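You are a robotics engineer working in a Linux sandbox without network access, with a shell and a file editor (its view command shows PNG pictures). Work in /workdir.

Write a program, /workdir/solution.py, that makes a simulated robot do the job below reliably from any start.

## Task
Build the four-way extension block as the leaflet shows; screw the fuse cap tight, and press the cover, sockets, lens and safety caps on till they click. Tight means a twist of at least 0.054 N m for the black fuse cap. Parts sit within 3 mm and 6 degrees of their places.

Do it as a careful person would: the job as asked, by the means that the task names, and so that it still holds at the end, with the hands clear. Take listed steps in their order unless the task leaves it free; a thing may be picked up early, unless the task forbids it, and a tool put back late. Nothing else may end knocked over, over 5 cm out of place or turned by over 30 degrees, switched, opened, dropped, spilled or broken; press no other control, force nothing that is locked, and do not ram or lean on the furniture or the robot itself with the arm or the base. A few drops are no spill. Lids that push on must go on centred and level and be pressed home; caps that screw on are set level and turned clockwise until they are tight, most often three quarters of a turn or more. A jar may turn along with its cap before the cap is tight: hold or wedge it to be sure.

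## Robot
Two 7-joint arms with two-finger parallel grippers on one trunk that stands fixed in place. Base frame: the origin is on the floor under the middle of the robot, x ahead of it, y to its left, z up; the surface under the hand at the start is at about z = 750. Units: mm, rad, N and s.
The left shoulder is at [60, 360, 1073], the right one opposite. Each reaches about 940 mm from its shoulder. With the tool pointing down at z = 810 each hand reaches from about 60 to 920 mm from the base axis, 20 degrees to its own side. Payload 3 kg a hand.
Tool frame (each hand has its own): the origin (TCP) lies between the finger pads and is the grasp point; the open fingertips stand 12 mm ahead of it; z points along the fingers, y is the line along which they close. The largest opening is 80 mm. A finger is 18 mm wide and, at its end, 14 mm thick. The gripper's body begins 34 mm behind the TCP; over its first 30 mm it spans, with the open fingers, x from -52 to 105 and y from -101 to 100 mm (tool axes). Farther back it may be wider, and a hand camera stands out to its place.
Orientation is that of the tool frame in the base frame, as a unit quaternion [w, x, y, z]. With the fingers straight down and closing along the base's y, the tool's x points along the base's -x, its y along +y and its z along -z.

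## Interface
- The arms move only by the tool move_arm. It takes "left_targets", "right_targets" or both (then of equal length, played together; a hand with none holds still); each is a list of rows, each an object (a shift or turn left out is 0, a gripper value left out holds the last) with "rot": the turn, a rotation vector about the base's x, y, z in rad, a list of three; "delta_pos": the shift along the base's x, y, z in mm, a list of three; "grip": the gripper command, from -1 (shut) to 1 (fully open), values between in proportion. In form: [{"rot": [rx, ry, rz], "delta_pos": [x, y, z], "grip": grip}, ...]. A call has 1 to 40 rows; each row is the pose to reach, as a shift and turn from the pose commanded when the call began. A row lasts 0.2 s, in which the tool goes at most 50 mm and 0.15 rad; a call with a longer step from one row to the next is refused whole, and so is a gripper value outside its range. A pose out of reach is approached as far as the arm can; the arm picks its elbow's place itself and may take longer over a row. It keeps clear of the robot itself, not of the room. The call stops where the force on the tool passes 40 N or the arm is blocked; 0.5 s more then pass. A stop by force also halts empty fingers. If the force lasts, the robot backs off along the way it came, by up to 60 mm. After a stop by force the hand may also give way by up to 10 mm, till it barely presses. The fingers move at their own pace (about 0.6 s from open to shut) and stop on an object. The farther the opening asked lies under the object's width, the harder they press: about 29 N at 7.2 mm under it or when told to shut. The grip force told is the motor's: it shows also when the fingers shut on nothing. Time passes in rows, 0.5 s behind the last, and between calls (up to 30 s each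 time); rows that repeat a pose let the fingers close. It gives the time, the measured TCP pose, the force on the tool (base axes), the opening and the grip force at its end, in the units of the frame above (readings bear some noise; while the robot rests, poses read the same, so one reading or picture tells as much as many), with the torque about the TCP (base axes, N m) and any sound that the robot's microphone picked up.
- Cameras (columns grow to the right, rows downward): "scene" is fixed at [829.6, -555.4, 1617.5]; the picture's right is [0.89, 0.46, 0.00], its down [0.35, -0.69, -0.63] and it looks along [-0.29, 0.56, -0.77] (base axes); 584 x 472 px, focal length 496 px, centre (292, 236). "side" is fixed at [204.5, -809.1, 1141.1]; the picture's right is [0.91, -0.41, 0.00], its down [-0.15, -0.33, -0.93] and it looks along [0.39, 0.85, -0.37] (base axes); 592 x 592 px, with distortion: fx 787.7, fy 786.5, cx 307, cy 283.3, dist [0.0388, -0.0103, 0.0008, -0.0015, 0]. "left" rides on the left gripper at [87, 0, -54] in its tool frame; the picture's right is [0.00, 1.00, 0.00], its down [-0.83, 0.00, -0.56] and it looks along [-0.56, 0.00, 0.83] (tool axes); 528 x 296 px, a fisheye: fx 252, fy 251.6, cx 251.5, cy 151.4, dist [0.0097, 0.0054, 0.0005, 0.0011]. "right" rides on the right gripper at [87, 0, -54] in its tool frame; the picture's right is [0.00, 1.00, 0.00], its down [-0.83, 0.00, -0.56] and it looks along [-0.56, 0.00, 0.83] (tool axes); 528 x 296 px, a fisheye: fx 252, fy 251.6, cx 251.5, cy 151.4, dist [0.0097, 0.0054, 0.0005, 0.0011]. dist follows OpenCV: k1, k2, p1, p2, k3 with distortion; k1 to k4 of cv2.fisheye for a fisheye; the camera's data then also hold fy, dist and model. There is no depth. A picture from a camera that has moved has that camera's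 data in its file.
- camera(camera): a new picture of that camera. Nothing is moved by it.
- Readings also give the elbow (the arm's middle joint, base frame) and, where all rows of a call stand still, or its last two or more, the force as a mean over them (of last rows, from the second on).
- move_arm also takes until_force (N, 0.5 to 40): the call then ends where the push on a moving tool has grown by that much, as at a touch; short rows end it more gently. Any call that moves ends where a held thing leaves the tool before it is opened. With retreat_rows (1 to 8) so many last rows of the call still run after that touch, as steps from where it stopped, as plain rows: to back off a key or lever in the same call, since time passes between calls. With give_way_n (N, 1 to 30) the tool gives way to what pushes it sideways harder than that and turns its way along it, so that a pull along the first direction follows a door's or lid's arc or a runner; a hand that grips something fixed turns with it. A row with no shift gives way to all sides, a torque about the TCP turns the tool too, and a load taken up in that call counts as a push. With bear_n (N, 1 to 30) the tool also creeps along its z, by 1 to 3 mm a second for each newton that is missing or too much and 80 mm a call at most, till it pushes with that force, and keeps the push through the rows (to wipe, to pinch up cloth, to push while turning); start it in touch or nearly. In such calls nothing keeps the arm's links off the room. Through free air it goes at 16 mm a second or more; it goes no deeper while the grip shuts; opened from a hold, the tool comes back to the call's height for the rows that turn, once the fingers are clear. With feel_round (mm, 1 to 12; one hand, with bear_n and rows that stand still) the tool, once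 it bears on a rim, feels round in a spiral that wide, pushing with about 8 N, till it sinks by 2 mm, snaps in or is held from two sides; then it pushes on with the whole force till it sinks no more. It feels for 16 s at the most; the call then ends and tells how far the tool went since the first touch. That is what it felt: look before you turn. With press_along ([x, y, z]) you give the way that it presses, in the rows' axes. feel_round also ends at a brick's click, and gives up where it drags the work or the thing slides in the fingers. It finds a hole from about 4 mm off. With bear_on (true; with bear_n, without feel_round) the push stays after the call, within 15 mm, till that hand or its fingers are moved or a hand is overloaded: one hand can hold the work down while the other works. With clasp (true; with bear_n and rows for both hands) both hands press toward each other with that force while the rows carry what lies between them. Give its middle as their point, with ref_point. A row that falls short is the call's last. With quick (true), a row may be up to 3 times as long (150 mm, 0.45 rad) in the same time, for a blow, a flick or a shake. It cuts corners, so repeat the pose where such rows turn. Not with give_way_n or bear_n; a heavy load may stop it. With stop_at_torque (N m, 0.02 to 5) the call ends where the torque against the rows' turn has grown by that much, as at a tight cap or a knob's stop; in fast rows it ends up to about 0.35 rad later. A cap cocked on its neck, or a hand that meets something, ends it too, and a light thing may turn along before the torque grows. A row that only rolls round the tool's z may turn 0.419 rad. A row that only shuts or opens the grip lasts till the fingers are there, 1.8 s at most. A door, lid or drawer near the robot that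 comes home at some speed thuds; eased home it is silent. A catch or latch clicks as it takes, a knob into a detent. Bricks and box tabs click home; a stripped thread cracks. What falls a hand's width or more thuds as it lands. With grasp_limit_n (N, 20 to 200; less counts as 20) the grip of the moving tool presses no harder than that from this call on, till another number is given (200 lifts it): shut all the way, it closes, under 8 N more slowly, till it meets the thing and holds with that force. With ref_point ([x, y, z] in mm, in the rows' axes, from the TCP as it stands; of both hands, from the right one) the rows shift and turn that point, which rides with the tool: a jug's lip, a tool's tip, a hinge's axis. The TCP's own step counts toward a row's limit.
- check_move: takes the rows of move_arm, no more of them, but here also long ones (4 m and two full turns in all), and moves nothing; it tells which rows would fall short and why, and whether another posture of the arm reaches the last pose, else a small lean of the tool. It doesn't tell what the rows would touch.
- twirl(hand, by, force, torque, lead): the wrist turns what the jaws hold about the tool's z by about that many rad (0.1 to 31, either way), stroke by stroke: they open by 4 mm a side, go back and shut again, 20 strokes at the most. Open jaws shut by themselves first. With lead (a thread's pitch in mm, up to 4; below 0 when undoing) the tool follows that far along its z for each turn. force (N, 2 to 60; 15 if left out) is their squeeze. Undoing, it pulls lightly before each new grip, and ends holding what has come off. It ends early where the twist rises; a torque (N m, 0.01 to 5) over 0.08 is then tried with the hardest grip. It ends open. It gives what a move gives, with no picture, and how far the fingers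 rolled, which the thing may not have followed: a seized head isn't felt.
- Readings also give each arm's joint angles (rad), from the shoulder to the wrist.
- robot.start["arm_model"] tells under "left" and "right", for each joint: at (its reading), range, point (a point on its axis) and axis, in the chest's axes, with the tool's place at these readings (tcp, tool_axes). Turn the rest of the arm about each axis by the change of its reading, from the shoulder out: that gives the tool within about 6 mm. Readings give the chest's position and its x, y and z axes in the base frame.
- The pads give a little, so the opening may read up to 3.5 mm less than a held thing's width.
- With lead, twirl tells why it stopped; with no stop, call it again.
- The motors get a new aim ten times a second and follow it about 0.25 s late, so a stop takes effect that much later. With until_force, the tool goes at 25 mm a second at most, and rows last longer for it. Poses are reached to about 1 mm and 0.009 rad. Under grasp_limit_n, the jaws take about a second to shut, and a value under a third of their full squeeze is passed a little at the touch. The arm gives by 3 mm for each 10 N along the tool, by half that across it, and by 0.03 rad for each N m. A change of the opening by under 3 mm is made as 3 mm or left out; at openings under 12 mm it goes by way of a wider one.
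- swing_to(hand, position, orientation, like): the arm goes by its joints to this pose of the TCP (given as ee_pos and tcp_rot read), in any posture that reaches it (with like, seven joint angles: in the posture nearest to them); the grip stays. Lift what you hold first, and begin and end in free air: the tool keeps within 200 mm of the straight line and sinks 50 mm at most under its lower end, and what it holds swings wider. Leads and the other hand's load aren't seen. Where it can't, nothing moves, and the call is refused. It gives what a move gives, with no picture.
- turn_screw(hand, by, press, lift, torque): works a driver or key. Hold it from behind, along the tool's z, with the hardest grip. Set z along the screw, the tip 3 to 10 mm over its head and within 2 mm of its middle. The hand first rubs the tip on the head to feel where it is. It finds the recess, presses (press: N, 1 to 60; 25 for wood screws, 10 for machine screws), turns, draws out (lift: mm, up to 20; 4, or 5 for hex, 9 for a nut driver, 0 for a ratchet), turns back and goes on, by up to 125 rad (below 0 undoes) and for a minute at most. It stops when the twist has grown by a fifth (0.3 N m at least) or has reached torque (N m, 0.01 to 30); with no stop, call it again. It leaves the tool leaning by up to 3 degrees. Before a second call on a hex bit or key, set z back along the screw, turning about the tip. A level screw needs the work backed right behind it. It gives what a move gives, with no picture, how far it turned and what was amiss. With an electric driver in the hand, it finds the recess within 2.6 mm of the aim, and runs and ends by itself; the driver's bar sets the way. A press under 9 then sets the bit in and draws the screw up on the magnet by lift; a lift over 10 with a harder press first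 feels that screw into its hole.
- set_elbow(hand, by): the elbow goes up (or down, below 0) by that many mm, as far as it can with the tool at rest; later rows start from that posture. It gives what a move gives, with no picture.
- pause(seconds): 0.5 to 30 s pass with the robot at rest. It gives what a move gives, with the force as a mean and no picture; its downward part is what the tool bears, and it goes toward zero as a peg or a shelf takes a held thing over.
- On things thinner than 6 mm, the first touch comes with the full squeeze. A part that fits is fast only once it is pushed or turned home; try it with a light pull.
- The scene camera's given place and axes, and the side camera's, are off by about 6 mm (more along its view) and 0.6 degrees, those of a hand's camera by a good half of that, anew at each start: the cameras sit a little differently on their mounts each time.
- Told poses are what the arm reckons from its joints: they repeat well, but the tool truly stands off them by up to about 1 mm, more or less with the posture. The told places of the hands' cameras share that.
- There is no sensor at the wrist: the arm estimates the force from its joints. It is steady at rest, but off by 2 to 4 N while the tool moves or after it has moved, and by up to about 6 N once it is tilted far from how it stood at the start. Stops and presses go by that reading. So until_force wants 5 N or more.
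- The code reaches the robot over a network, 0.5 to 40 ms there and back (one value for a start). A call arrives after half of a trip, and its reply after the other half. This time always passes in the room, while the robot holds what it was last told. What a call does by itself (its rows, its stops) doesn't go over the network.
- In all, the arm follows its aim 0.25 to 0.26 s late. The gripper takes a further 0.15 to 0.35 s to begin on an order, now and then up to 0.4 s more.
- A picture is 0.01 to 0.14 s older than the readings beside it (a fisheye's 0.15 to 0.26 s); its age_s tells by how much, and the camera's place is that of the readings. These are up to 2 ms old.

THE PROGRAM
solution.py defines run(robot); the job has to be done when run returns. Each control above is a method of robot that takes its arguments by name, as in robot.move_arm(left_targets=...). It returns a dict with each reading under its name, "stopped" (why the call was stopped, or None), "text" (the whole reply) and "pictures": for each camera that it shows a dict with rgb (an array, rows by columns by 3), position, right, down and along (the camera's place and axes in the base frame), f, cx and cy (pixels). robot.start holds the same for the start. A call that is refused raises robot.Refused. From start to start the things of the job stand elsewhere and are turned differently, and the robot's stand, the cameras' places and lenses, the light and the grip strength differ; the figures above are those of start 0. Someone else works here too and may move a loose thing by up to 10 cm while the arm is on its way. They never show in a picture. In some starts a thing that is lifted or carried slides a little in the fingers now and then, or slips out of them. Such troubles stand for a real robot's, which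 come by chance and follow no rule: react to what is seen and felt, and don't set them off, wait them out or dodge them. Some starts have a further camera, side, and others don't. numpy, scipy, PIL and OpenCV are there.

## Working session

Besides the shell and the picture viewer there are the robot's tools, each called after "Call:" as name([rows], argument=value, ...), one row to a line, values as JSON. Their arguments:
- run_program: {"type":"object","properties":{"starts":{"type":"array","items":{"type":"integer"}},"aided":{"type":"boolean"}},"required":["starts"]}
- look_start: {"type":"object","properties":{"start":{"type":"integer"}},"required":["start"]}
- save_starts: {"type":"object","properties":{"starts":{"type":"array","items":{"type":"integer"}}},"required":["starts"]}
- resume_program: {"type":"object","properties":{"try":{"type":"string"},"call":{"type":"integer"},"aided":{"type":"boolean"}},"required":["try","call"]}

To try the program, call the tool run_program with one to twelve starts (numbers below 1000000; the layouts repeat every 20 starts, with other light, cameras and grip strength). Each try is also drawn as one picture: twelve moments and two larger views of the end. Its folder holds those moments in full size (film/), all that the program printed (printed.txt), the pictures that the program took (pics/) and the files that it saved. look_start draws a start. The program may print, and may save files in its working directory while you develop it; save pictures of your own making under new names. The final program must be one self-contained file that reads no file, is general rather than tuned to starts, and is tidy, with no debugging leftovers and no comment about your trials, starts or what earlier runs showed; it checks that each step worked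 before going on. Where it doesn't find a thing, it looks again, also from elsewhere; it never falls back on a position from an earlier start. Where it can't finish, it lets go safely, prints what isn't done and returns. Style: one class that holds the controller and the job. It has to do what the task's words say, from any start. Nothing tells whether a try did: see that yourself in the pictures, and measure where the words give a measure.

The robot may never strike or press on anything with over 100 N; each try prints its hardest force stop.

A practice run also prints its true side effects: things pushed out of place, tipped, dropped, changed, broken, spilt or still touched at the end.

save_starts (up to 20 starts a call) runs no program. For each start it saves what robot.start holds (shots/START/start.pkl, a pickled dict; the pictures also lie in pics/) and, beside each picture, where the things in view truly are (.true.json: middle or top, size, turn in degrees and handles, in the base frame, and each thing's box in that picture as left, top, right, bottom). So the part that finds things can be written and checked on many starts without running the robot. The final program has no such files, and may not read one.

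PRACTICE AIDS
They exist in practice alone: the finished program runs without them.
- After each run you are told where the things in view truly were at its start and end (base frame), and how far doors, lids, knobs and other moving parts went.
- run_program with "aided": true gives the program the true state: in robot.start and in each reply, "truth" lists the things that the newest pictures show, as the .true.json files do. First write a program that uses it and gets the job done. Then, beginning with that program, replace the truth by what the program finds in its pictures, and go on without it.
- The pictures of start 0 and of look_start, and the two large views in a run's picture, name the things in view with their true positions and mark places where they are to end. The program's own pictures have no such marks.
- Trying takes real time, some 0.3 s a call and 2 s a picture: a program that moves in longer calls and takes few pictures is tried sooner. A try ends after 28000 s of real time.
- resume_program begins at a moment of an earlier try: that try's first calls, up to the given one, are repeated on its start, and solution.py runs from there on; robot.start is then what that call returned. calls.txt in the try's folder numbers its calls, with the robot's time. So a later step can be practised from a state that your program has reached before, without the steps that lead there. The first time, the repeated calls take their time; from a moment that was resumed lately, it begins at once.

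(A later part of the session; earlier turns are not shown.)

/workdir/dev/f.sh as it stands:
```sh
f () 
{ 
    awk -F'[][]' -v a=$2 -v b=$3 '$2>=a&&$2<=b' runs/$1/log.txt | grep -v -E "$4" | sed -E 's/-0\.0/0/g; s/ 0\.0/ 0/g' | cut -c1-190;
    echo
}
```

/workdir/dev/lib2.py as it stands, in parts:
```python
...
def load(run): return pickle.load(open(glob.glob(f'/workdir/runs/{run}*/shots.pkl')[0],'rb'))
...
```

Call:
run_program(starts=[41,49,50,75,44,46], aided=true)

```text
start 41: the program ran to its end; ended at 1126 s after 703 calls; force stops 0; side effects: none; picture: runs/019_start41/film.png
truly, at the start (base frame, mm): black mains inlet middle [677.0, 530.0, 773.0], turned 80.0 degrees; brown contact rail middle [575.0, 405.0, 778.0], turned -90.0 degrees; green contact rail middle [625.0, 405.0, 778.0], turned -90.0 degrees; blue contact rail middle [675.0, 405.0, 778.0], turned -90.0 degrees; red push switch middle [751.0, 533.0, 779.0], turned 152.0 degrees; cartridge fuse middle [745.0, 320.0, 778.0], turned -90.0 degrees; white extension block cover middle [740.0, 100.0, 769.0], turned -90.0 degrees; black fuse cap middle [750.0, -120.0, 770.0], turned -90.0 degrees; orange pilot lens middle [750.0, -175.0, 777.0], turned -90.0 degrees; grey socket insert middle [476.0, -202.0, 757.0], turned 4.0 degrees; grey socket insert middle [493.0, -279.0, 759.0], turned 127.0 degrees; grey socket insert middle [667.0, -130.0, 769.0], turned -90.0 degrees; grey socket insert middle [667.0, -205.0, 769.0], turned -90.0 degrees; yellow safety cap middle [585.0, -280.0, 776.0], turned -90.0 degrees; yellow safety cap middle [667.0, -280.0, 776.0], turned -90.0 degrees; white extension block base middle [630.0, 100.0, 778.0], turned -90.0 degrees
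truly, at the end (base frame, mm): black mains inlet middle [631.0, 254.0, 776.0], turned -90.0 degrees; brown contact rail middle [616.0, 48.0, 775.0], turned -90.0 degrees; green contact rail middle [631.0, 48.0, 775.0], turned -90.0 degrees; blue contact rail middle [646.0, 48.0, 775.0], turned -90.0 degrees; red push switch middle [631.0, 221.0, 782.0], turned 90.0 degrees; cartridge fuse middle [630.0, 165.0, 792.0], turned -104.0 degrees; white extension block cover middle [631.0, 101.0, 786.0], turned -90.0 degrees; black fuse cap middle [631.0, 165.0, 804.0], turned -59.0 degrees; orange pilot lens middle [631.0, 193.0, 796.0], turned -45.0 degrees; grey socket insert middle [631.0, -27.0, 794.0], turned 90.0 degrees; grey socket insert middle [631.0, 123.0, 794.0], turned 90.0 degrees; grey socket insert middle [631.0, 23.0, 794.0], turned -90.0 degrees; grey socket insert middle [631.0, 73.0, 794.0], turned -90.0 degrees; yellow safety cap middle [631.0, -27.0, 803.0], turned -89.0 degrees; yellow safety cap middle [631.0, 23.0, 803.0], turned -90.0 degrees
The extension block is built.

start 49: the program ran to its end; ended at 1066 s after 667 calls; force stops 0; side effects: none; picture: runs/019_start49/film.png
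truly, at the start (base frame, mm): black mains inlet middle [700.0, 520.0, 773.0], turned 16.0 degrees; brown contact rail middle [525.0, 405.0, 778.0], turned -90.0 degrees; green contact rail middle [575.0, 405.0, 778.0], turned -90.0 degrees; blue contact rail middle [625.0, 405.0, 778.0], turned -90.0 degrees; red push switch middle [695.0, 375.0, 779.0], turned -90.0 degrees; cartridge fuse middle [695.0, 320.0, 778.0], turned -90.0 degrees; white extension block cover middle [690.0, 100.0, 769.0], turned -90.0 degrees; black fuse cap middle [700.0, -120.0, 770.0], turned -90.0 degrees; orange pilot lens middle [700.0, -175.0, 777.0], turned -90.0 degrees; grey socket insert middle [440.0, -190.0, 757.0], turned 80.0 degrees; grey socket insert middle [430.0, -125.0, 757.0], turned -172.0 degrees; grey socket insert middle [617.0, -130.0, 769.0], turned -90.0 degrees; grey socket insert middle [617.0, -205.0, 769.0], turned -90.0 degrees; yellow safety cap middle [448.0, -299.0, 762.0], turned 144.0 degrees; yellow safety cap middle [617.0, -280.0, 776.0], turned -90.0 degrees; white extension block base middle [580.0, 100.0, 778.0], turned -90.0 degrees
truly, at the end (base frame, mm): black mains inlet middle [580.0, 253.0, 776.0], turned -90.0 degrees; brown contact rail middle [564.0, 47.0, 775.0], turned -90.0 degrees; green contact rail middle [580.0, 47.0, 775.0], turned -90.0 degrees; blue contact rail middle [595.0, 46.0, 775.0], turned -90.0 degrees; red push switch middle [580.0, 220.0, 782.0], turned 90.0 degrees; white extension block cover middle [580.0, 100.0, 786.0], turned -90.0 degrees; black fuse cap middle [580.0, 164.0, 804.0], turned -69.0 degrees; orange pilot lens middle [580.0, 192.0, 796.0], turned -45.0 degrees; grey socket insert middle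 [580.0, -28.0, 794.0], turned 90.0 degrees; grey socket insert middle [580.0, 72.0, 794.0], turned -90.0 degrees; grey socket insert middle [580.0, 22.0, 794.0], turned -90.0 degrees; grey socket insert middle [580.0, 122.0, 794.0], turned -90.0 degrees; yellow safety cap middle [580.0, -28.0, 803.0], turned 90.0 degrees; yellow safety cap middle [580.0, 22.0, 803.0], turned -90.0 degrees; white extension block base middle [580.0, 100.0, 778.0], turned -90.0 degrees
truly, parts that move: top left built-in cupboard drawer slides from 0 (shut) to 353 (open) mm: 0 at the start, 0 to 0 on the way, 0 at the end
The extension block is built.

start 50: the program ran to its end; ended at 1194 s after 733 calls; force stops 0; side effects: none; picture: runs/019_start50/film.png
truly, at the start (base frame, mm): black mains inlet middle [745.0, 372.0, 773.0], turned 27.0 degrees; brown contact rail middle [525.0, 255.0, 778.0], turned -90.0 degrees; green contact rail middle [575.0, 255.0, 778.0], turned -90.0 degrees; blue contact rail middle [625.0, 255.0, 778.0], turned -90.0 degrees; red push switch middle [664.0, 379.0, 779.0], turned -73.0 degrees; cartridge fuse middle [695.0, 170.0, 778.0], turned -90.0 degrees; white extension block cover middle [690.0, -50.0, 769.0], turned -90.0 degrees; black fuse cap middle [700.0, -270.0, 770.0], turned -90.0 degrees; orange pilot lens middle [700.0, -325.0, 777.0], turned -90.0 degrees; grey socket insert middle [535.0, -280.0, 769.0], turned -90.0 degrees; grey socket insert middle [448.0, -271.0, 763.0], turned -42.0 degrees; grey socket insert middle [617.0, -280.0, 769.0], turned -90.0 degrees; grey socket insert middle [617.0, -355.0, 769.0], turned -90.0 degrees; yellow safety cap middle [439.0, -443.0, 762.0], turned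 -62.0 degrees; yellow safety cap middle [617.0, -430.0, 776.0], turned -90.0 degrees; white extension block base middle [580.0, -50.0, 778.0], turned -90.0 degrees
truly, at the end (base frame, mm): black mains inlet middle [580.0, 103.0, 776.0], turned -90.0 degrees; brown contact rail middle [565.0, -104.0, 775.0], turned -90.0 degrees; green contact rail middle [580.0, -103.0, 775.0], turned -90.0 degrees; blue contact rail middle [596.0, -103.0, 775.0], turned -90.0 degrees; red push switch middle [580.0, 70.0, 782.0], turned -90.0 degrees; cartridge fuse middle [580.0, 14.0, 792.0], turned -97.0 degrees; white extension block cover middle [580.0, -50.0, 786.0], turned -90.0 degrees; black fuse cap middle [580.0, 14.0, 804.0], turned -75.0 degrees; orange pilot lens middle [580.0, 42.0, 796.0], turned 19.0 degrees; grey socket insert middle [581.0, -178.0, 794.0], turned -90.0 degrees; grey socket insert middle [580.0, -28.0, 794.0], turned 90.0 degrees; grey socket insert middle [580.0, -128.0, 794.0], turned -90.0 degrees; grey socket insert middle [580.0, -78.0, 794.0], turned -90.0 degrees; yellow safety cap middle [580.0, -128.0, 803.0], turned -90.0 degrees; yellow safety cap middle [581.0, -178.0, 803.0], turned -90.0 degrees
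truly, parts that move: top left built-in cupboard drawer slides from 0 (shut) to 353 (open) mm: 0 at the start, 0 to 0 on the way, 0 at the end
The extension block is built.

start 75: the program ran to its end; ended at 1116 s after 701 calls; force stops 0; side effects: none; picture: runs/019_start75/film.png
truly, at the start (base frame, mm): black mains inlet middle [745.0, 290.0, 773.0], turned -90.0 degrees; brown contact rail middle [575.0, 255.0, 778.0], turned -90.0 degrees; green contact rail middle [625.0, 255.0, 778.0], turned -90.0 degrees; blue contact rail middle [675.0, 255.0, 778.0], turned -90.0 degrees; red push switch middle [784.0, 361.0, 779.0], turned 9.0 degrees; cartridge fuse middle [745.0, 170.0, 778.0], turned -90.0 degrees; white extension block cover middle [740.0, -50.0, 769.0], turned -90.0 degrees; black fuse cap middle [750.0, -270.0, 770.0], turned -90.0 degrees; orange pilot lens middle [750.0, -325.0, 777.0], turned -90.0 degrees; grey socket insert middle [585.0, -280.0, 769.0], turned -90.0 degrees; grey socket insert middle [484.0, -236.0, 757.0], turned -27.0 degrees; grey socket insert middle [667.0, -280.0, 769.0], turned -90.0 degrees; grey socket insert middle [667.0, -355.0, 769.0], turned -90.0 degrees; yellow safety cap middle [479.0, -306.0, 762.0], turned -97.0 degrees; yellow safety cap middle [667.0, -430.0, 776.0], turned -90.0 degrees; white extension block base middle [630.0, -50.0, 778.0], turned -90.0 degrees
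truly, at the end (base frame, mm): black mains inlet middle [629.0, 103.0, 776.0], turned -90.0 degrees; brown contact rail middle [616.0, -103.0, 775.0], turned -90.0 degrees; green contact rail middle [630.0, -103.0, 775.0], turned -90.0 degrees; blue contact rail middle [646.0, -103.0, 775.0], turned -90.0 degrees; red push switch middle [630.0, 70.0, 782.0], turned -90.0 degrees; cartridge fuse middle [630.0, 14.0, 792.0], turned -102.0 degrees; white extension block cover middle [630.0, -50.0, 786.0], turned -90.0 degrees; black fuse cap middle [630.0, 14.0, 804.0], turned -59.0 degrees; orange pilot lens middle [630.0, 42.0, 796.0], turned -24.0 degrees; grey socket insert middle [631.0, -178.0, 794.0], turned -90.0 degrees; grey socket insert middle [631.0, -128.0, 794.0], turned 90.0 degrees; grey socket insert middle [630.0, -28.0, 794.0], turned -90.0 degrees; grey socket insert middle [630.0, -78.0, 794.0], turned -90.0 degrees; yellow safety cap middle [631.0, -128.0, 803.0], turned -90.0 degrees; yellow safety cap middle [631.0, -178.0, 803.0], turned -90.0 degrees
truly, parts that move: top left built-in cupboard drawer slides from 0 (shut) to 353 (open) mm: 0 at the start, 0 to 0 on the way, 0 at the end
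The extension block is built.

start 44: the program ran to its end; ended at 1160 s after 708 calls; force stops 0; side effects: none; picture: runs/019_start44/film.png
truly, at the start (base frame, mm): black mains inlet middle [754.0, 469.0, 773.0], turned -111.0 degrees; brown contact rail middle [525.0, 355.0, 778.0], turned -90.0 degrees; green contact rail middle [575.0, 355.0, 778.0], turned -90.0 degrees; blue contact rail middle [625.0, 355.0, 778.0], turned -90.0 degrees; red push switch middle [670.0, 490.0, 779.0], turned 92.0 degrees; cartridge fuse middle [695.0, 270.0, 778.0], turned -90.0 degrees; white extension block cover middle [690.0, 50.0, 769.0], turned -90.0 degrees; black fuse cap middle [700.0, -170.0, 770.0], turned -90.0 degrees; orange pilot lens middle [700.0, -225.0, 777.0], turned -90.0 degrees; grey socket insert middle [449.0, -205.0, 762.0], turned -15.0 degrees; grey socket insert middle [436.0, -308.0, 757.0], turned -150.0 degrees; grey socket insert middle [617.0, -180.0, 769.0], turned -90.0 degrees; grey socket insert middle [617.0, -255.0, 769.0], turned -90.0 degrees; yellow safety cap middle [535.0, -330.0, 776.0], turned -90.0 degrees; yellow safety cap middle [617.0, -330.0, 776.0], turned -90.0 degrees; white extension block base middle [580.0, 50.0, 778.0], turned -90.0 degrees
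truly, at the end (base frame, mm): black mains inlet middle [580.0, 204.0, 776.0], turned -90.0 degrees; brown contact rail middle [565.0, -2.0, 775.0], turned -90.0 degrees; green contact rail middle [580.0, -2.0, 775.0], turned -90.0 degrees; blue contact rail middle [595.0, -2.0, 775.0], turned -90.0 degrees; red push switch middle [580.0, 171.0, 782.0], turned -90.0 degrees; cartridge fuse middle [580.0, 114.0, 792.0], turned -104.0 degrees; white extension block cover middle [580.0, 50.0, 786.0], turned -90.0 degrees; black fuse cap middle [580.0, 114.0, 804.0], turned -57.0 degrees; orange pilot lens middle [580.0, 142.0, 796.0], turned -104.0 degrees; grey socket insert middle [580.0, 72.0, 794.0], turned 90.0 degrees; grey socket insert middle [580.0, -28.0, 794.0], turned -90.0 degrees; grey socket insert middle [580.0, 22.0, 794.0], turned -90.0 degrees; grey socket insert middle [580.0, -78.0, 794.0], turned -90.0 degrees; yellow safety cap middle [580.0, -28.0, 803.0], turned -90.0 degrees; yellow safety cap middle [580.0, -78.0, 803.0], turned -90.0 degrees
The extension block is built.

start 46: the program ran to its end; ended at 489 s after 331 calls; force stops 0; side effects: none; picture: runs/019_start46/film.png
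truly, at the start (base frame, mm): black mains inlet middle [736.0, 418.0, 773.0], turned 94.0 degrees; brown contact rail middle [575.0, 305.0, 778.0], turned -90.0 degrees; green contact rail middle [625.0, 305.0, 778.0], turned -90.0 degrees; blue contact rail middle [675.0, 305.0, 778.0], turned -90.0 degrees; red push switch middle [745.0, 275.0, 779.0], turned -90.0 degrees; cartridge fuse middle [745.0, 220.0, 778.0], turned -90.0 degrees; white extension block cover middle [740.0, 0.0, 769.0], turned -90.0 degrees; black fuse cap middle [750.0, -220.0, 770.0], turned -90.0 degrees; orange pilot lens middle [750.0, -275.0, 777.0], turned -90.0 degrees; grey socket insert middle [585.0, -230.0, 769.0], turned -90.0 degrees; grey socket insert middle [496.0, -205.0, 759.0], turned 101.0 degrees; grey socket insert middle [667.0, -230.0, 769.0], turned -90.0 degrees; grey socket insert middle [667.0, -305.0, 769.0], turned -90.0 degrees; yellow safety cap middle [506.0, -441.0, 762.0], turned 94.0 degrees; yellow safety cap middle [667.0, -380.0, 776.0], turned -90.0 degrees; white extension block base middle [630.0, 0.0, 778.0], turned -90.0 degrees
truly, at the end (base frame, mm): black mains inlet middle [630.0, 153.0, 776.0], turned -90.0 degrees; brown contact rail middle [616.0, -53.0, 775.0], turned -90.0 degrees; green contact rail middle [631.0, -53.0, 775.0], turned -90.0 degrees; blue contact rail middle [646.0, -53.0, 775.0], turned -90.0 degrees; red push switch middle [631.0, 120.0, 782.0], turned -90.0 degrees; cartridge fuse middle [772.0, 93.0, 765.0], turned -9.0 degrees; white extension block cover middle [630.0, 0.0, 786.0], turned -90.0 degrees; black fuse cap middle [750.0, -220.0, 770.0], turned -90.0 degrees; orange pilot lens middle [750.0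, -275.0, 777.0], turned -90.0 degrees; grey socket insert middle [585.0, -230.0, 769.0], turned -90.0 degrees; grey socket insert middle [496.0, -205.0, 759.0], turned 101.0 degrees; grey socket insert middle [667.0, -230.0, 769.0], turned -90.0 degrees; grey socket insert middle [667.0, -305.0, 769.0], turned -90.0 degrees; yellow safety cap middle [506.0, -441.0, 762.0], turned 94.0 degrees; yellow safety cap middle [667.0, -380.0, 776.0], turned -90.0 degrees
truly, parts that move: top left built-in cupboard drawer slides from 0 (shut) to 353 (open) mm: 0 at the start, 0 to 0 on the way, 0 at the end
Stopped: the left arm is blocked. Not fitted: fuse, fuse cap, lens, socket, socket, socket, socket, safety cap, safety cap.
```

```bash
cd /workdir && python3 dev/ev.py 019
```

```text
41 E400 cover5:rub@248 | fusecap7:LOST@297,MOUNT@299,exam@324,yaw@[-58.0] | lens8:LOST@370,MOUNT@372,exam@398 | socket9:LOST@441,MOUNT@443,exam@467,rubx2@492 | socket10:rub@522 | socket12:lean@562,relay@562,rubx2@597 | safetycap13:LOST@618,MOUNT@620,exam@644
44 E409 greenrail3:slid@194(-0.0 0.0 2.4|0.0 0.0 -0.1) | cover5:rub@253 | fusecap7:LOST@302,MOUNT@304,exam@329,yaw@[-57.0] | lens8:LOSTx2@375,MOUNTx2@377,examx2@402 | socket9:LOST@489,MOUNT@491,exam@512,rubx2@536 | socket10:slid@559(-0.9 -0.0 3.2|-0.0 0.0 -0.0) | socket11:relay@578 | socket12:lean@626
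46 E483 fuse6:LOST@265,MOUNT@267,exam@291,rescue@298,LEANT@306,BLOCKED@306,REACHx2@306
49 E410 inlet0:rubx3@109 | fusecap7:LOST@301,MOUNT@303,exam@328,yaw@[-68.0] | socket9:LOST@410,MOUNT@412,exam@436,lean@443 | socket10:rub@488 | socket11:slid@510(0.3 -0.2 3.1|0.0 -0.0 -0.0),rubx2@517 | socket12:rub@547 | safetycap13:LOST@568,MOUNT@570,exam@590 | safetycap14:rescue@624
50 E370 brownrail2:slid@159(-0.2 0.1 2.0|-0.1 -0.0 0.1) | fuse6:LOST@273,MOUNT@275,exam@300 | fusecap7:yaw@[-75.0] | lens8:LOST@376,MOUNT@378,exam@404,rescue@410,ERRblock@441(-2.3 1.5 2.4) | socket9:slid@467(-0.4 -0.1 5.3|0.0 0.0 -0.0) | socket10:slid@494(-0.5 -0.1 3.0|-0.0 0.0 0.0) | socket11:rub@531 | socket12:leanx2@549,REF@550,REACH@551,exam@606,PINCH@606,TAKE@606,slid@625(-0.6 -0.1 4.0|0.0 0.0 -0.0) | safetycap13:LOST@650,PINCH@650,TAKE@650,exam@672
75 E359 inlet0:rub@109 | greenrail3:slid@185(0.1 0.1 3.0|0.0 0.0 -0.0) | bluerail4:insp@223,MOUNT@223,rubx5@250 | cover5:slid@276(0.5 -0.1 2.6|0.0 0.0 -0.0) | fusecap7:yaw@[-60.0] | lens8:LOST@367,MOUNT@369,exam@395 | socket9:LOST@437,MOUNT@439,exam@464,rubx3@487 | socket12:TAKE@555,exam@578,rub@602 | safetycap13:LOST@621,PINCH@621,TAKE@621,exam@643
```

```bash
cd /workdir && source dev/f.sh; f 019_start46 262 331 "XXXX" | tail -62
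```

```text
[262]    pinch/lower l t371 (745.9 220.2 796.9) F (0.2 0 -0.6) op 15.0 E231  
[263]    grasp/set_opening l t372 (745.9 220.3 796.9) F (0.3 -0.1 -0.6) op 4.9 E231  
[264]     ~ pinch/rise l t373 (745.3 220.1 821.3) F (-1.0 -1.5 -1.5) op 4.9 E233  
[265]    bring/travel l t375 (650.6 89.6 853.2) F (-1.0 -1.1 1.0) op 0 E198 EMULATED: the held thing left the tool 
[267]  MOUNT FAILED
[268]     ~ look_from/travel l t380 (651.3 119.5 912.7) F (-0.4 -0.1 -0.3) op 80.0 E248  
[271]     ~ look_from/travel l t383 (630.5 98.6 913.2) F (-0.5 0.3 -0.5) op 80.0 E223  
[272]     ~ look_from/travel l t384 (620.8 90.3 913.2) F (-0.1 -0.2 -0.2) op 80.0 E210  
[273]     ~ travel/swing l t385 (620.7 89.3 912.9) F (-0.6 0.3 -0.4) op 80.0 E224  
[276]     ~ look_from/travel l t400 (674.3 90.3 881.5) F (-0.1 0.1 -0.9) op 80.0 E234  
[277]     ~ look_from/travel l t403 (734.1 92.1 844.3) F (-0.6 -0.1 0.4) op 80.0 E256  
[278]     ~ travel/swing l t404 (734.0 91.9 844.4) F (0.2 -0.2 -0.7) op 80.0 E236  
[279]     ~ look_from/travel l t406 (769.9 92.4 823.7) F (-0.2 1.1 -0.4) op 80.0 E254  
[280]     ~ travel/swing l t406 (770.0 92.1 823.7) F (-0.5 0.4 -0.8) op 80.0 E239  
[283]     ~ look_from/travel l t410 (769.8 92.9 823.7) F (-0.4 -0.5 0.3) op 80.0 E218  
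[284]     ~ look_from/travel l t412 (769.4 92.4 823.8) F (0.5 -0.3 -0.1) op 80.0 E203  
[287]     ~ look_from/travel l t416 (769.8 92.1 823.9) F (-0.2 0.5 -0.1) op 80.0 E185  
[288]     ~ travel/swing l t417 (769.5 92.8 823.8) F (-0.8 0.1 0) op 80.0 E203  
[289]     ~ look_from/travel l t419 (769.9 92.0 823.8) F (0.5 0.5 0.3) op 80.0 E191  
[291]  EXAMINE True fuse tilt 90 (770.6 93.5 765.9) T-err(0.6 0.5 0.9) yaw -0 Ttilt 90
[291] spot fuse 0.86 (768.0 77.7 765.9|9.9 122.5 122.5)
[292]     ~ look_from/travel l t426 (770.1 87.0 828.1) F (-0.7 0.3 0) op 80.0 E209  
[293]     ~ look_from/travel l t427 (769.7 84.8 831.1) F (-0.6 0.3 -0.2) op 80.0 E221  
[295]  confirm True 0.38 0.38 (768.4 78.1 765.9|7.9 123.5 123.5)
[296]     ~ look_from/travel l t432 (769.4 85.8 823.5) F (-0.2 0.6 0) op 20.3 E233  
[298]  settle 0.44>0.48 (768.3 78.0 765.8|9.0 122.9 122.9)
[298]  pinch left RESCUE cost 21.4 w6 s0.53 (769.4 85.3 775.4|0.0 0 -98.7) -> (473.2 -53.2 987.5|-63.6 -63.6 -225.0) T-err(0.7 0.7 0.8) yaw 5 Ttilt 90
[299]     ~ pinch/travel l t436 (769.3 85.0 824.0) F (-0.3 -0.1 0.2) op 15.3 E233  
[300]     ~ pinch/travel l t437 (769.4 85.1 797.2) F (-0.4 0.5 -1.4) op 15.3 E232  
[301]    pinch/lower l t438 (769.5 85.1 775.9) F (-0.4 0.6 0.5) op 15.3 E231  
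[302]    grasp/set_opening l t439 (769.5 85.0 774.9) F (-0.4 0.5 0.2) op 5.1 E231  
[303]     ~ pinch/rise l t440 (769.5 85.2 800.2) F (-0.4 -1.1 0.6) op 5.1 E233  
[303]  handover w6 cost 1.6 (480.0 -60.0 1015.9|12.1 7.0 120.0)
[304]     ~ bring/travel l t443 (641.8 25.1 880.9) F (0.9 -0.9 0.1) op 5.1 E311  
[305]     ~ travel/swing l t444 (642.3 25.3 880.4) F (1.5 -0.4 0.1) op 5.1 E311  
[306]    bring/travel l t448 (549.9 -30.6 935.8) F (1.8 1.3 0.3) op 5.1 E483 stopped in row 8 (left hand): the arm was blocked; the commanded pose is now the measured one ['left hand out of 
[307]    park/travel l t449 (549.6 -30.7 965.8) F (1.2 -0.4 -0.8) op 5.1 E482  ['hardest press of base, trunk or arm so far: 31 N']
[308]    travel/swing l t450 (549.6 -30.7 965.4) F (0.9 0.4 -0.7) op 5.1 E479  ['hardest press of base, trunk or arm so far: 31 N']
[309]    park/swing l t455 (360.3 370.1 1023.3) F (0.5 1.1 -1.0) op 5.1 E357  ['hardest press of base, trunk or arm so far: 31 N']
[310]    bring/travel l t458 (390.7 254.0 1013.1) F (0.0 0.8 -0.1) op 5.1 E453  ['hardest press of base, trunk or arm so far: 31 N']
[311]    bring/travel l t460 (424.8 126.4 1002.7) F (1.0 -0.7 0.5) op 5.1 E475  ['hardest press of base, trunk or arm so far: 31 N']
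[312]    travel/swing l t461 (425.2 126.3 1002.7) F (0.9 -0.7 0.1) op 5.1 E470  ['hardest press of base, trunk or arm so far: 31 N']
[313]    bring/travel l t462 (427.7 117.0 1002.1) F (2.6 -0.4 0.1) op 5.1 E443  ['left hand out of reach, approached as far as the arm can: row 1 (row 1: joint 4, 6 at its end (1 is at the s
[314]    park/travel l t463 (427.4 118.1 1032.0) F (-0.2 -0.3 -0.5) op 5.1 E462  ['hardest press of base, trunk or arm so far: 31 N']
[315]    travel/swing l t464 (427.6 117.6 1032.3) F (0.6 -0.2 -0.4) op 5.1 E458  ['hardest press of base, trunk or arm so far: 31 N']
[316]    park/swing l t468 (360.0 370.0 1023.0) F (-0.7 0.2 0.6) op 5.1 E359  ['hardest press of base, trunk or arm so far: 31 N']
[317]    bring/travel l t471 (605.7 198.4 887.5) F (-1.1 0.1 -0.6) op 5.1 E315  ['hardest press of base, trunk or arm so far: 31 N']
[318]    travel/swing l t472 (605.6 198.8 887.0) F (-0.3 -1.0 -0.5) op 5.1 E299  ['hardest press of base, trunk or arm so far: 31 N']
[319]    bring/travel l t474 (769.2 84.6 824.5) F (-0.2 0.4 0.1) op 5.1 E254  ['hardest press of base, trunk or arm so far: 31 N']
[320]    travel/swing l t475 (769.0 84.7 824.7) F (-0.4 0.7 0) op 5.1 E245  ['hardest press of base, trunk or arm so far: 31 N']
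[321]    bring/travel l t476 (769.8 85.4 796.3) F (-0.2 -0.7 -0.7) op 5.1 E244  ['hardest press of base, trunk or arm so far: 31 N']
[323]  held 0.40>0.39 0.40>0.41 (-0.5 0 0|0.0 0 0) T-err(0.9 0.5 0.4) yaw 0 Ttilt 89
[323]  block 0.42>0.48 (631.9 0.8 762.3|0 0 0) 
[324]    set_down/lower l t480 (770.6 85.8 774.5) F (-0.8 0.3 -0.9) op 5.1 E243 touch ['hardest press of base, trunk or arm so far: 31 N']
[325]    set_down/release l t481 (770.6 85.7 774.5) F (-0.9 0.3 -0.9) op 5.1 E243  ['hardest press of base, trunk or arm so far: 31 N']
[326]    release/set_opening l t482 (770.6 85.7 774.6) F (-0.8 0.3 -1.1) op 13.1 E243  ['hardest press of base, trunk or arm so far: 31 N']
[327]    release/rise l t483 (770.3 86.3 808.8) F (-0.4 -0.5 -1.2) op 13.1 E246  ['hardest press of base, trunk or arm so far: 31 N']
[328]    park/travel l t484 (770.2 86.8 852.9) F (-0.3 0.8 -0.6) op 13.1 E249  ['hardest press of base, trunk or arm so far: 31 N']
[329]    travel/swing l t485 (770.8 86.9 854.2) F (0.1 0.4 -0.3) op 13.1 E225  ['hardest press of base, trunk or arm so far: 31 N']
[330]    park/swing l t489 (359.8 369.7 1022.9) F (0.2 -1.0 -1.0) op 13.1 E358  ['hardest press of base, trunk or arm so far: 31 N']
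[330] END cpu 100
```

```bash
cd /workdir && source dev/f.sh; f 019_start50 538 626 "~"; f 019_start75 200 260 "~"
```

```text
[538]  block 0.85>0.83 (579.8 -49.7 761.8|0.0 0 -0.1) T-err(-0.2 0.3 0.2) yaw -0 Ttilt 0
[538]  inspect 0.84>0.85 (0.0 0.1 0|0.0 0 -0.2) misfit 0.2 T-err(0 0.2 0.4) yaw -0 Ttilt 0
[538] ===== socket 12 cpu 144
[546]  confirm True 0.57 0.57 (447.9 -271.6 750.4|0.0 0 -132.8)
[549]  settle 0.38<<0.76 (449.6 -270.7 755.1|14.3 -6.4 -130.9)
[549]  pinch left final cost 0.6 w48 s0.77 (445.5 -270.7 774.1|0.0 -12.5 -41.5) -> (580.1 -27.8 806.9|0.0 0 -90.0) T-err(0.2 0.3 -0.1) yaw 1 Ttilt 13
[550] REFUSED swing_to it found no way there; nothing moved
[551]    pinch/travel l t890 (444.3 -272.7 838.8) F (0.5 -0.9 -0.5) op 55.9 E121  ['left hand out of reach, approached as far as the arm can: row 3 (row 3: the arm would meet the other arm; 
[589] spot safety cap 0.65 (617.1 -430.3 765.4|0.0 0 -4.8)
[589] spot safety cap 0.52 (438.9 -443.3 750.4|0.0 0 29.8)
[606]  EXAMINE True socket tilt 12 (447.7 -271.2 762.8) T-err(-0.3 -0.2 0.8) yaw 1 Ttilt 13
[606] spot socket 0.53 (449.2 -271.1 755.9|14.3 -6.4 -131.1)
[606]  PINCH FAILED
[606]  TAKE FAILED 0.17
[609]  confirm True 0.62 0.62 (449.3 -271.4 755.9|14.3 -6.4 -131.2)
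[613]  settle 0.23<<0.69 (449.4 -271.4 755.8|14.1 -6.4 -131.2)
[613]  pinch right final cost 0.5 w48 s0.76 (445.2 -271.4 774.8|-0.1 -12.3 -41.9) -> (580.1 -27.8 806.9|0.0 0 90.0) T-err(-0.2 -0.4 0.6) yaw 1 Ttilt 13
[617]    pinch/lower r t1022 (445.4 -271.6 775.3) F (-0.1 -0.7 0.7) op 56.6 E-294  
[618]    grasp/set_opening r t1024 (445.4 -271.7 775.3) F (-0.1 -0.7 0.7) op 47.6 E-294  
[625]  held 0.15<<0.66 0.66>0.67 0.66>0.67 (-0.6 -0.1 4.0|0.0 0 0) T-err(0.1 1.0 -0.5) yaw -0 Ttilt 0
[625]  block 0.82>0.83 (579.6 -49.6 761.8|0.0 0 -0.1) T-err(-0.4 0.4 0.2) yaw -0 Ttilt 0

[202]  settle 0.51>0.52 (674.7 255.7 768.6|0.0 0 0.1)
[202]  pinch left final cost 0.8 w16 s0.51 (674.9 205.7 793.1|0.0 0 0.1) -> (645.5 -152.8 790.0|0 0 0.2) T-err(-0.2 0.7 0.2) yaw 0 Ttilt 0
[205]    pinch/lower l t290 (675.1 205.8 792.6) F (-1.7 1.7 -0.3) op 24.6 E252  
[206]    grasp/set_opening l t291 (675.1 205.9 793.0) F (-1.4 1.2 0.3) op 15.0 E252  
[212]  held 0.64>0.64 0.64>0.64 (-0.5 0.1 0|0.0 0 0) T-err(1.0 0.5 -0.2) yaw -0 Ttilt 0
[212]  block 0.65>0.65 (630.3 -49.1 762.8|0.0 0 0.4) T-err(0.3 0.9 1.2) yaw 0 Ttilt 0
[216]  held 0.55>0.56 0.55>0.56 (-0.3 0 0|-0.1 0 0) T-err(0.9 0.6 0.4) yaw -0 Ttilt 0
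[216]  block 0.62>0.63 (630.2 -48.7 762.9|0.0 0 0.4) T-err(0.2 1.3 1.3) yaw 0 Ttilt 0
[216]  seat (645.9 -151.7 790.3)
[217]    mount/insert l t302 (645.4 -151.7 802.3) F (-0.3 -0.6 -1.2) op 15.0 E134  
[218]    insert/lower l t305 (645.3 -151.9 791.5) F (-0.2 -1.1 1.3) op 15.4 E134 touch 
[219]    mount/release l t306 (645.3 -151.9 791.5) F (-0.3 -1.0 1.1) op 15.4 E134  
[220]    release/set_opening l t307 (645.3 -151.9 791.5) F (-0.1 -1.1 0.9) op 23.0 E134  
[223]  block 0.63>0.63 (630.4 -49.0 762.9|0.0 0 0.4) T-err(0.4 1.0 1.3) yaw 0 Ttilt 0
[223]  inspect 0.29<<0.59 (-1.0 1.0 4.5|2.2 -1.7 -0.1) misfit 8.4 T-err(0.3 -0.8 -3.9) yaw 0 Ttilt 2
[223]  MOUNT FAILED
[231]  confirm True 0.54 0.54 (643.9 -102.8 770.5|2.2 -1.7 0.3)
[234]  settle 0.47>0.60 (645.1 -102.4 768.5|0.0 0 -1.5)
[234]  pinch right final cost 0.5 w16 s0.55 (643.8 -152.3 793.0|0.0 0 -1.6) -> (645.5 -152.8 790.0|0 0 0.2) T-err(0.1 -0.3 -0.8) yaw -2 Ttilt 2
[237]    pinch/lower r t332 (644.1 -152.1 793.5) F (-1.4 -0.3 -1.6) op 25.0 E-224  
[238]    grasp/set_opening r t333 (644.2 -152.1 793.6) F (-1.1 -0.2 -1.5) op 15.0 E-224  
[243]  held 0.27>0.25 0.27>0.32 (-0.8 0.2 0|-0.1 0 0) T-err(0.5 0 -0.3) yaw -1 Ttilt 2
[243]  block 0.73>0.73 (629.5 -50.2 762.1|0 0 0.2) T-err(-0.5 -0.2 0.5) yaw 0 Ttilt 0
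[247]  held 0.27>0.29 0.27>0.29 (0.4 0.2 0|0.0 0 0) T-err(-1.3 -0.3 -0.1) yaw -0 Ttilt 2
[247]  block 0.64>0.65 (629.3 -50.0 762.2|0.0 0 0.2) T-err(-0.7 0 0.5) yaw 0 Ttilt 0
[247]  seat (645.5 -153.1 790.3)
[248]    mount/insert r t342 (645.6 -153.1 801.9) F (-1.6 -1.0 -1.3) op 14.7 E-224  
[249]    insert/lower r t343 (645.9 -152.1 800.2) F (-1.1 -0.5 0.2) op 14.7 E-223 touch 
[250]    insert/rub r t344 (645.2 -153.8 799.9) F (0.6 -0.4 2.1) op 14.7 E-225  
[251]    insert/rub r t345 (646.1 -153.1 800.0) F (-2.5 -0.4 2.9) op 14.7 E-225  
[252]    insert/rub r t346 (646.4 -153.9 800.1) F (-1.9 0.8 3.1) op 14.7 E-226  
[253]    insert/rub r t348 (644.3 -155.0 798.7) F (0.2 -0.4 -0.5) op 14.7 E-226  
[254]    insert/lower r t349 (644.4 -154.1 797.6) F (-0.2 0.8 -0.7) op 14.7 E-225 touch 
[255]    insert/rub r t350 (643.8 -152.3 796.7) F (-0.4 0 -0.7) op 14.7 E-224  
[256]    insert/lower r t351 (644.2 -153.2 791.4) F (-0.8 0.2 0.2) op 14.7 E-224 touch 
[257]    mount/release r t352 (643.6 -152.4 791.2) F (-0.1 -0.3 0.3) op 14.7 E-223  
[258]    release/set_opening r t354 (643.6 -152.4 791.3) F (-0.9 0 0.4) op 22.7 E-223  
```

```bash
cd /workdir && ls shots | head -30; python3 -c "
import pickle
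s=pickle.load(open('shots/0/start.pkl','rb'))
for k,v in s['arm_model'].items():
    print(k)
    if isinstance(v,dict):
        for a,b in v.items(): print('  ',a,b)
    else: print(v)
print(s['left_joint angles'])
"; grep -h "out of reach" runs/019_start46/log.txt | cut -c1-330; cat dev/fp.py
```

```text
0
1
10
11
12
13
14
15
16
17
18
19
2
3
4
5
6
7
8
9
left
   at [0.05655, 0.05794, 0.0466, 2.14361, -0.00419, 0.93881, 0.10524]
   range [[-2.86234, 2.86234], [-1.72788, 1.72788], [-2.86234, 2.86234], [0.10472, 3.03687], [-2.86234, 2.86234], [-0.57596, 3.12414], [-3.64774, 2.07694]]
   point [[60.0, 360.0, 0.0], [60.0, 360.0, 0.0], [78.3, 359.0, 315.5], [160.2, 350.5, 310.7], [517.0, 313.1, 150.9], [517.0, 313.1, 150.9], [604.7, 303.9, 44.0]]
   axis [[0.0, 0.0, -1.0], [0.0566, 0.9984, 0.0], [-0.0578, 0.0033, -0.9983], [0.103, 0.9947, -0.0027], [-0.8032, 0.0848, 0.5896], [0.1055, 0.9944, 0.0007], [-0.0015, -0.0006, 1.0]]
   slides [False, False, False, False, False, False, False]
   tcp [604.9, 303.9, -56.0]
   tool_axes [[-1.0, 0.0004, -0.0015], [0.0004, 1.0, 0.0006], [0.0015, 0.0006, -1.0]]
right
   at [0.43982, 0.04084, 0.07819, 2.19266, -0.00384, 0.90809, 0.52063]
   range [[-2.86234, 2.86234], [-1.72788, 1.72788], [-2.86234, 2.86234], [0.10472, 3.03687], [-2.86234, 2.86234], [-0.57596, 3.12414], [-3.64774, 2.07694]]
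   point [[60.0, -360.0, 0.0], [60.0, -360.0, 0.0], [71.7, -354.5, 315.7], [143.3, -313.7, 312.4], [450.1, -138.2, 141.2], [450.1, -138.2, 141.2], [526.5, -94.4, 34.2]]
   axis [[0.0, 0.0, 1.0], [-0.4258, 0.9048, 0.0], [0.0369, 0.0174, 0.9992], [-0.4951, 0.8688, 0.0032], [0.684, 0.3921, -0.6151], [-0.4972, 0.8676, 0.0002], [0.0, 0.0002, -1.0]]
   slides [False, False, False, False, False, False, False]
   tcp [526.5, -94.4, -65.8]
   tool_axes [[-1.0, 0.0003, 0.0], [0.0003, 1.0, 0.0002], [0.0, 0.0002, -1.0]]
[0.056, 0.058, 0.047, 2.143, -0.003, 0.939, 0.105]
[306]    bring/travel l t448 (549.9 -30.6 935.8) F (1.8 1.3 0.3) op 5.1 E483 stopped in row 8 (left hand): the arm was blocked; the commanded pose is now the measured one ['left hand out of reach, approached as far as the arm can: row 8 (row 8: joint 2, 5 at its end (1 is at the sho', 'the left forearm leant on something, up to 
[313]    bring/travel l t462 (427.7 117.0 1002.1) F (2.6 -0.4 0.1) op 5.1 E443  ['left hand out of reach, approached as far as the arm can: row 1 (row 1: joint 4, 6 at its end (1 is at the sho', 'hardest press of base, trunk or arm so far: 31 N']
from lib3 import *
from tplan import layout
import lib3
rng=np.random.default_rng(int(sys.argv[1]))
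for n,(kind,goal) in enumerate(LEAFLET):
    if n in(4,10,11,12,14) or sys.argv[2:] and kind.name.replace(' ','_') not in sys.argv[2:]: continue
    o=[]
    for way in kind.falls:
        j=layout(int(rng.integers(20)))
        for k,g in LEAFLET[:n+1]: j.forget(j.stock(k)[0])
        j.fitted=LEAFLET[:n]
        while True:
            pose=j.block@shift(rng.uniform(-90,130),rng.uniform(200,380)*(1 if n<7 else -1))@spin(z=rng.uniform(0,6.3))@way.rest
            if not any(collide((kind.body,raised(pose,.1)),t) for t in j.things()): break
        it=Record(kind=kind,body=kind.body,pose=pose);j.loose.append(it);t0=time.process_time()
        w=j.plan(j.arms,it,goal);tl=lambda p:round(np.arccos(np.clip(-p[2,2],-1,1))/DEG)
        o.append(f"{180-tl(way.rest)}:"+('NONE' if not w.arm else f"{w.arm.name[0]} w{w.grip.width} c{w.cost:.1f} t{tl(w.source@w.grip.frame)}"+(f" > w{w.onward.grip.width} c{w.onward.cost:.1f}" if w.onward else ' direct' if w.final else ' relay'))+f' {time.process_time()-t0:.0f}s')
    print(kind.name,' | '.join(o),flush=True)
```

```bash
cd /workdir && source dev/f.sh; f 019_start50 410 445 "XXX"; f 019_start49 624 650 "XXX"
```

```text
[410]  settle 0.43>0.43 (700.0 -295.3 768.8|87.8 23.4 23.4)
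[410]  pinch right RESCUE cost 21.0 w6 s0.41 (697.4 -291.5 775.2|0.0 0 -59.8) -> (480.0 -66.4 975.3|90.0 0 90.0) T-err(0.2 -0.3 -0.2) yaw 5 Ttilt 90
[411]     ~ pinch/travel r t680 (697.7 -291.7 836.6) F (0.1 -0.3 0.2) op 15.4 E-253  
[412]     ~ pinch/travel r t681 (697.0 -291.0 797.9) F (-0.4 0.3 0.6) op 15.4 E-250  
[413]    pinch/lower r t683 (697.7 -291.2 775.0) F (0.4 0 -0.6) op 15.4 E-248  
[414]    grasp/set_opening r t684 (697.4 -292.0 775.0) F (0.9 0 -0.2) op 5.8 E-249  
[415]     ~ pinch/rise r t685 (697.4 -291.5 800.1) F (1.2 -0.8 0.4) op 5.8 E-251  
[415]  handover w13 cost 0.5 (480.0 -60.0 1001.0|0.0 0 -75.0)
[416]     ~ bring/travel r t688 (615.4 -207.5 866.0) F (1.9 1.7 0.8) op 5.8 E-322  
[417]     ~ travel/swing r t689 (615.5 -207.0 865.8) F (0.9 1.3 1.0) op 5.8 E-300  
[418]     ~ bring/travel r t691 (526.0 -113.2 939.5) F (-0.8 1.9 1.8) op 5.8 E-328  
[419]     ~ bring/travel r t693 (479.8 -66.7 975.3) F (-2.8 1.7 1.3) op 5.8 E-327  
[420]     ~ travel/swing r t694 (480.0 -66.2 974.9) F (-3.0 2.9 0.8) op 5.8 E-300  
[421]     ~ hand_over/travel l t697 (450.2 47.8 1073.4) F (0.7 -0.7 -1.3) op 27.4 E328  
[422]     ~ travel/swing l t698 (450.2 47.7 1073.4) F (0.6 -0.8 -1.3) op 27.4 E328  
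[423]     ~ hand_over/travel l t699 (480.6 -60.5 1089.7) F (1.0 -0.2 -0.7) op 27.4 E281  
[424]     ~ travel/swing l t701 (480.4 -60.2 1089.7) F (0.5 -0.5 -0.5) op 27.4 E255  
[425]    hand_over l t702 (480.1 -60.1 1028.7) F (1.0 -0.6 0.1) op 27.4 E239  
[428]    hand_over/lower l t705 (479.8 -59.6 1002.1) F (0.0 -1.4 -0.4) op 27.4 E230  
[429]    grasp/set_opening l t706 (479.8 -59.5 1002.1) F (0.1 -1.4 -0.3) op 11.5 E230  
[430]    hand_over/set_opening r t708 (479.9 -66.1 974.9) F (-1.7 2.8 2.2) op 13.8 E-300  
[431]    hand_over r t710 (479.6 -146.5 975.8) F (-2.7 3.0 2.3) op 13.8 E-326  
[432]     ~ park/travel r t710 (480.3 -146.3 1004.9) F (-4.1 1.5 2.2) op 13.8 E-339  
[433]     ~ park/swing r t715 (360.2 -370.0 1023.5) F (0.2 0.9 0.2) op 13.8 E-358  
[434]     ~ bring/travel l t717 (578.8 43.1 846.7) F (0.1 -0.8 0.4) op 11.5 E176  
[435]     ~ bring/travel l t717 (580.2 43.9 844.3) F (0.2 -0.7 0) op 11.5 E175  
[437]  held 0.27>0.28 0.27>0.27 (0.2 0.1 0|0 0 0) T-err(-0.3 1.3 0.7) yaw -4 Ttilt 1
[437]  block 0.56>0.71 (579.8 -49.5 761.9|0.0 0 -0.4) T-err(-0.2 0.5 0.2) yaw -0 Ttilt 0
[438]     ~ bring/travel l t720 (580.1 43.8 846.5) F (0.5 -1.1 -0.3) op 11.5 E173  
[439]     ~ bring/travel l t720 (580.4 43.7 821.4) F (1.3 -0.4 1.0) op 11.5 E166  
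[441]  held 0.18>0.18 0.18>0.19 (-0.1 -0.2 0|0.0 0 0) T-err(-0.3 1.4 1.0) yaw -4 Ttilt 1
[441]  block 0.51<<0.71 (577.9 -48.4 764.1|0.1 -0.7 -0.3) T-err(-2.3 1.5 2.4) yaw -0 Ttilt 0
[441]  seat (577.5 44.5 810.9)
[442]    mount/insert l t722 (577.6 43.9 819.7) F (0.8 -1.1 0.3) op 11.5 E165  
[443]    insert/lower l t724 (578.4 44.1 810.6) F (2.1 -1.3 0.7) op 11.5 E162 touch 
[444]    press/lower l t728 (578.9 43.7 808.0) F (4.4 -1.0 0.7) op 11.7 E163 touch ['heard: snap']
[445]    mount/release l t729 (579.0 43.7 808.0) F (4.8 -1.2 0.7) op 11.7 E163  

[624]  settle 0.59>0.63 (431.1 -263.0 772.8|-9.1 179.8 0)
[624]  pinch right RESCUE cost 20.2 w23.5 s0.54 (431.1 -263.2 776.3|0 0 95.4) -> (480.0 -63.5 980.0|90.0 0 -45.0) T-err(1.1 -0.2 0.7) yaw -1 Ttilt 180
[625]     ~ pinch/travel r t1008 (430.7 -263.1 837.4) F (0.2 -0.4 1.2) op 32.2 E-332  
[626]     ~ pinch/travel r t1009 (430.8 -262.5 798.7) F (-1.4 -0.2 0.8) op 32.2 E-312  
[627]    pinch/lower r t1011 (431.0 -262.8 776.4) F (-1.1 -1.2 1.4) op 32.2 E-304  
[628]    grasp/set_opening r t1012 (431.0 -262.9 776.4) F (-0.4 -1.3 0.6) op 22.4 E-304  
[629]     ~ pinch/rise r t1013 (430.5 -263.2 801.1) F (-0.7 -0.9 0.2) op 22.4 E-313  
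[629]  handover w11.5 cost 0.6 (480.0 -33.0 980.0|-90.0 0 -45.0)
[630]     ~ bring/travel r t1016 (447.9 -193.6 864.0) F (-0.6 -0.1 1.0) op 22.4 E-326  
[631]     ~ bring/travel r t1018 (469.4 -106.7 941.0) F (-1.9 -0.2 0.9) op 22.4 E-330  
[632]     ~ bring/travel r t1020 (480.2 -63.8 980.4) F (-2.9 2.6 0.1) op 22.4 E-322  
[633]     ~ hand_over/travel l t1022 (436.7 168.6 995.5) F (-1.3 1.5 -0.6) op 24.6 E408  
[634]     ~ travel/swing l t1023 (437.2 168.5 995.3) F (-1.5 1.4 0) op 24.6 E403  
[635]     ~ hand_over/travel l t1024 (479.3 56.9 979.9) F (-3.9 -1.0 -0.6) op 24.6 E289  
[636]    hand_over l t1026 (479.8 -5.4 979.9) F (-2.4 -0.2 -1.3) op 24.6 E268  
[639]    hand_over/lower l t1029 (481.1 -35.4 981.5) F (-1.1 0.1 -0.7) op 24.6 E259  
[640]    grasp/set_opening l t1030 (481.3 -35.3 982.2) F (-0.7 0.3 -1.2) op 11.2 E259  
[641]    hand_over/set_opening r t1031 (480.0 -63.9 980.2) F (-2.0 0.5 1.1) op 30.4 E-322  
[642]    hand_over r t1032 (480.1 -143.5 979.7) F (-3.0 1.3 0.1) op 30.4 E-347  
[643]     ~ park/travel r t1033 (480.1 -144.0 1009.6) F (-2.1 1.5 1.4) op 30.4 E-352  
[644]     ~ park/swing r t1036 (360.1 -370.6 1022.4) F (-0.2 -1.0 1.3) op 30.4 E-359  
[645]     ~ bring/travel l t1039 (545.0 -30.8 902.2) F (-0.6 -0.1 0.4) op 11.0 E197  
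[646]     ~ bring/travel l t1040 (579.6 -27.5 857.4) F (-0.1 -1.4 0.3) op 11.0 E122  
[647]     ~ travel/swing l t1041 (580.2 -28.2 857.5) F (0.0 -1.8 -0.7) op 11.0 E146  
[649]  held 0.65>0.64 0.65>0.64 (1.1 0.1 0|0.0 0 0) T-err(0.9 0.7 -1.3) yaw -0 Ttilt 3
[649]  block 0.72>0.72 (579.8 100.5 762.1|0.0 0 0) T-err(-0.2 0.5 0.5) yaw -0 Ttilt 0
[650]     ~ bring/travel l t1045 (580.3 -27.8 853.0) F (0.1 -0.4 0.1) op 11.0 E145  
```

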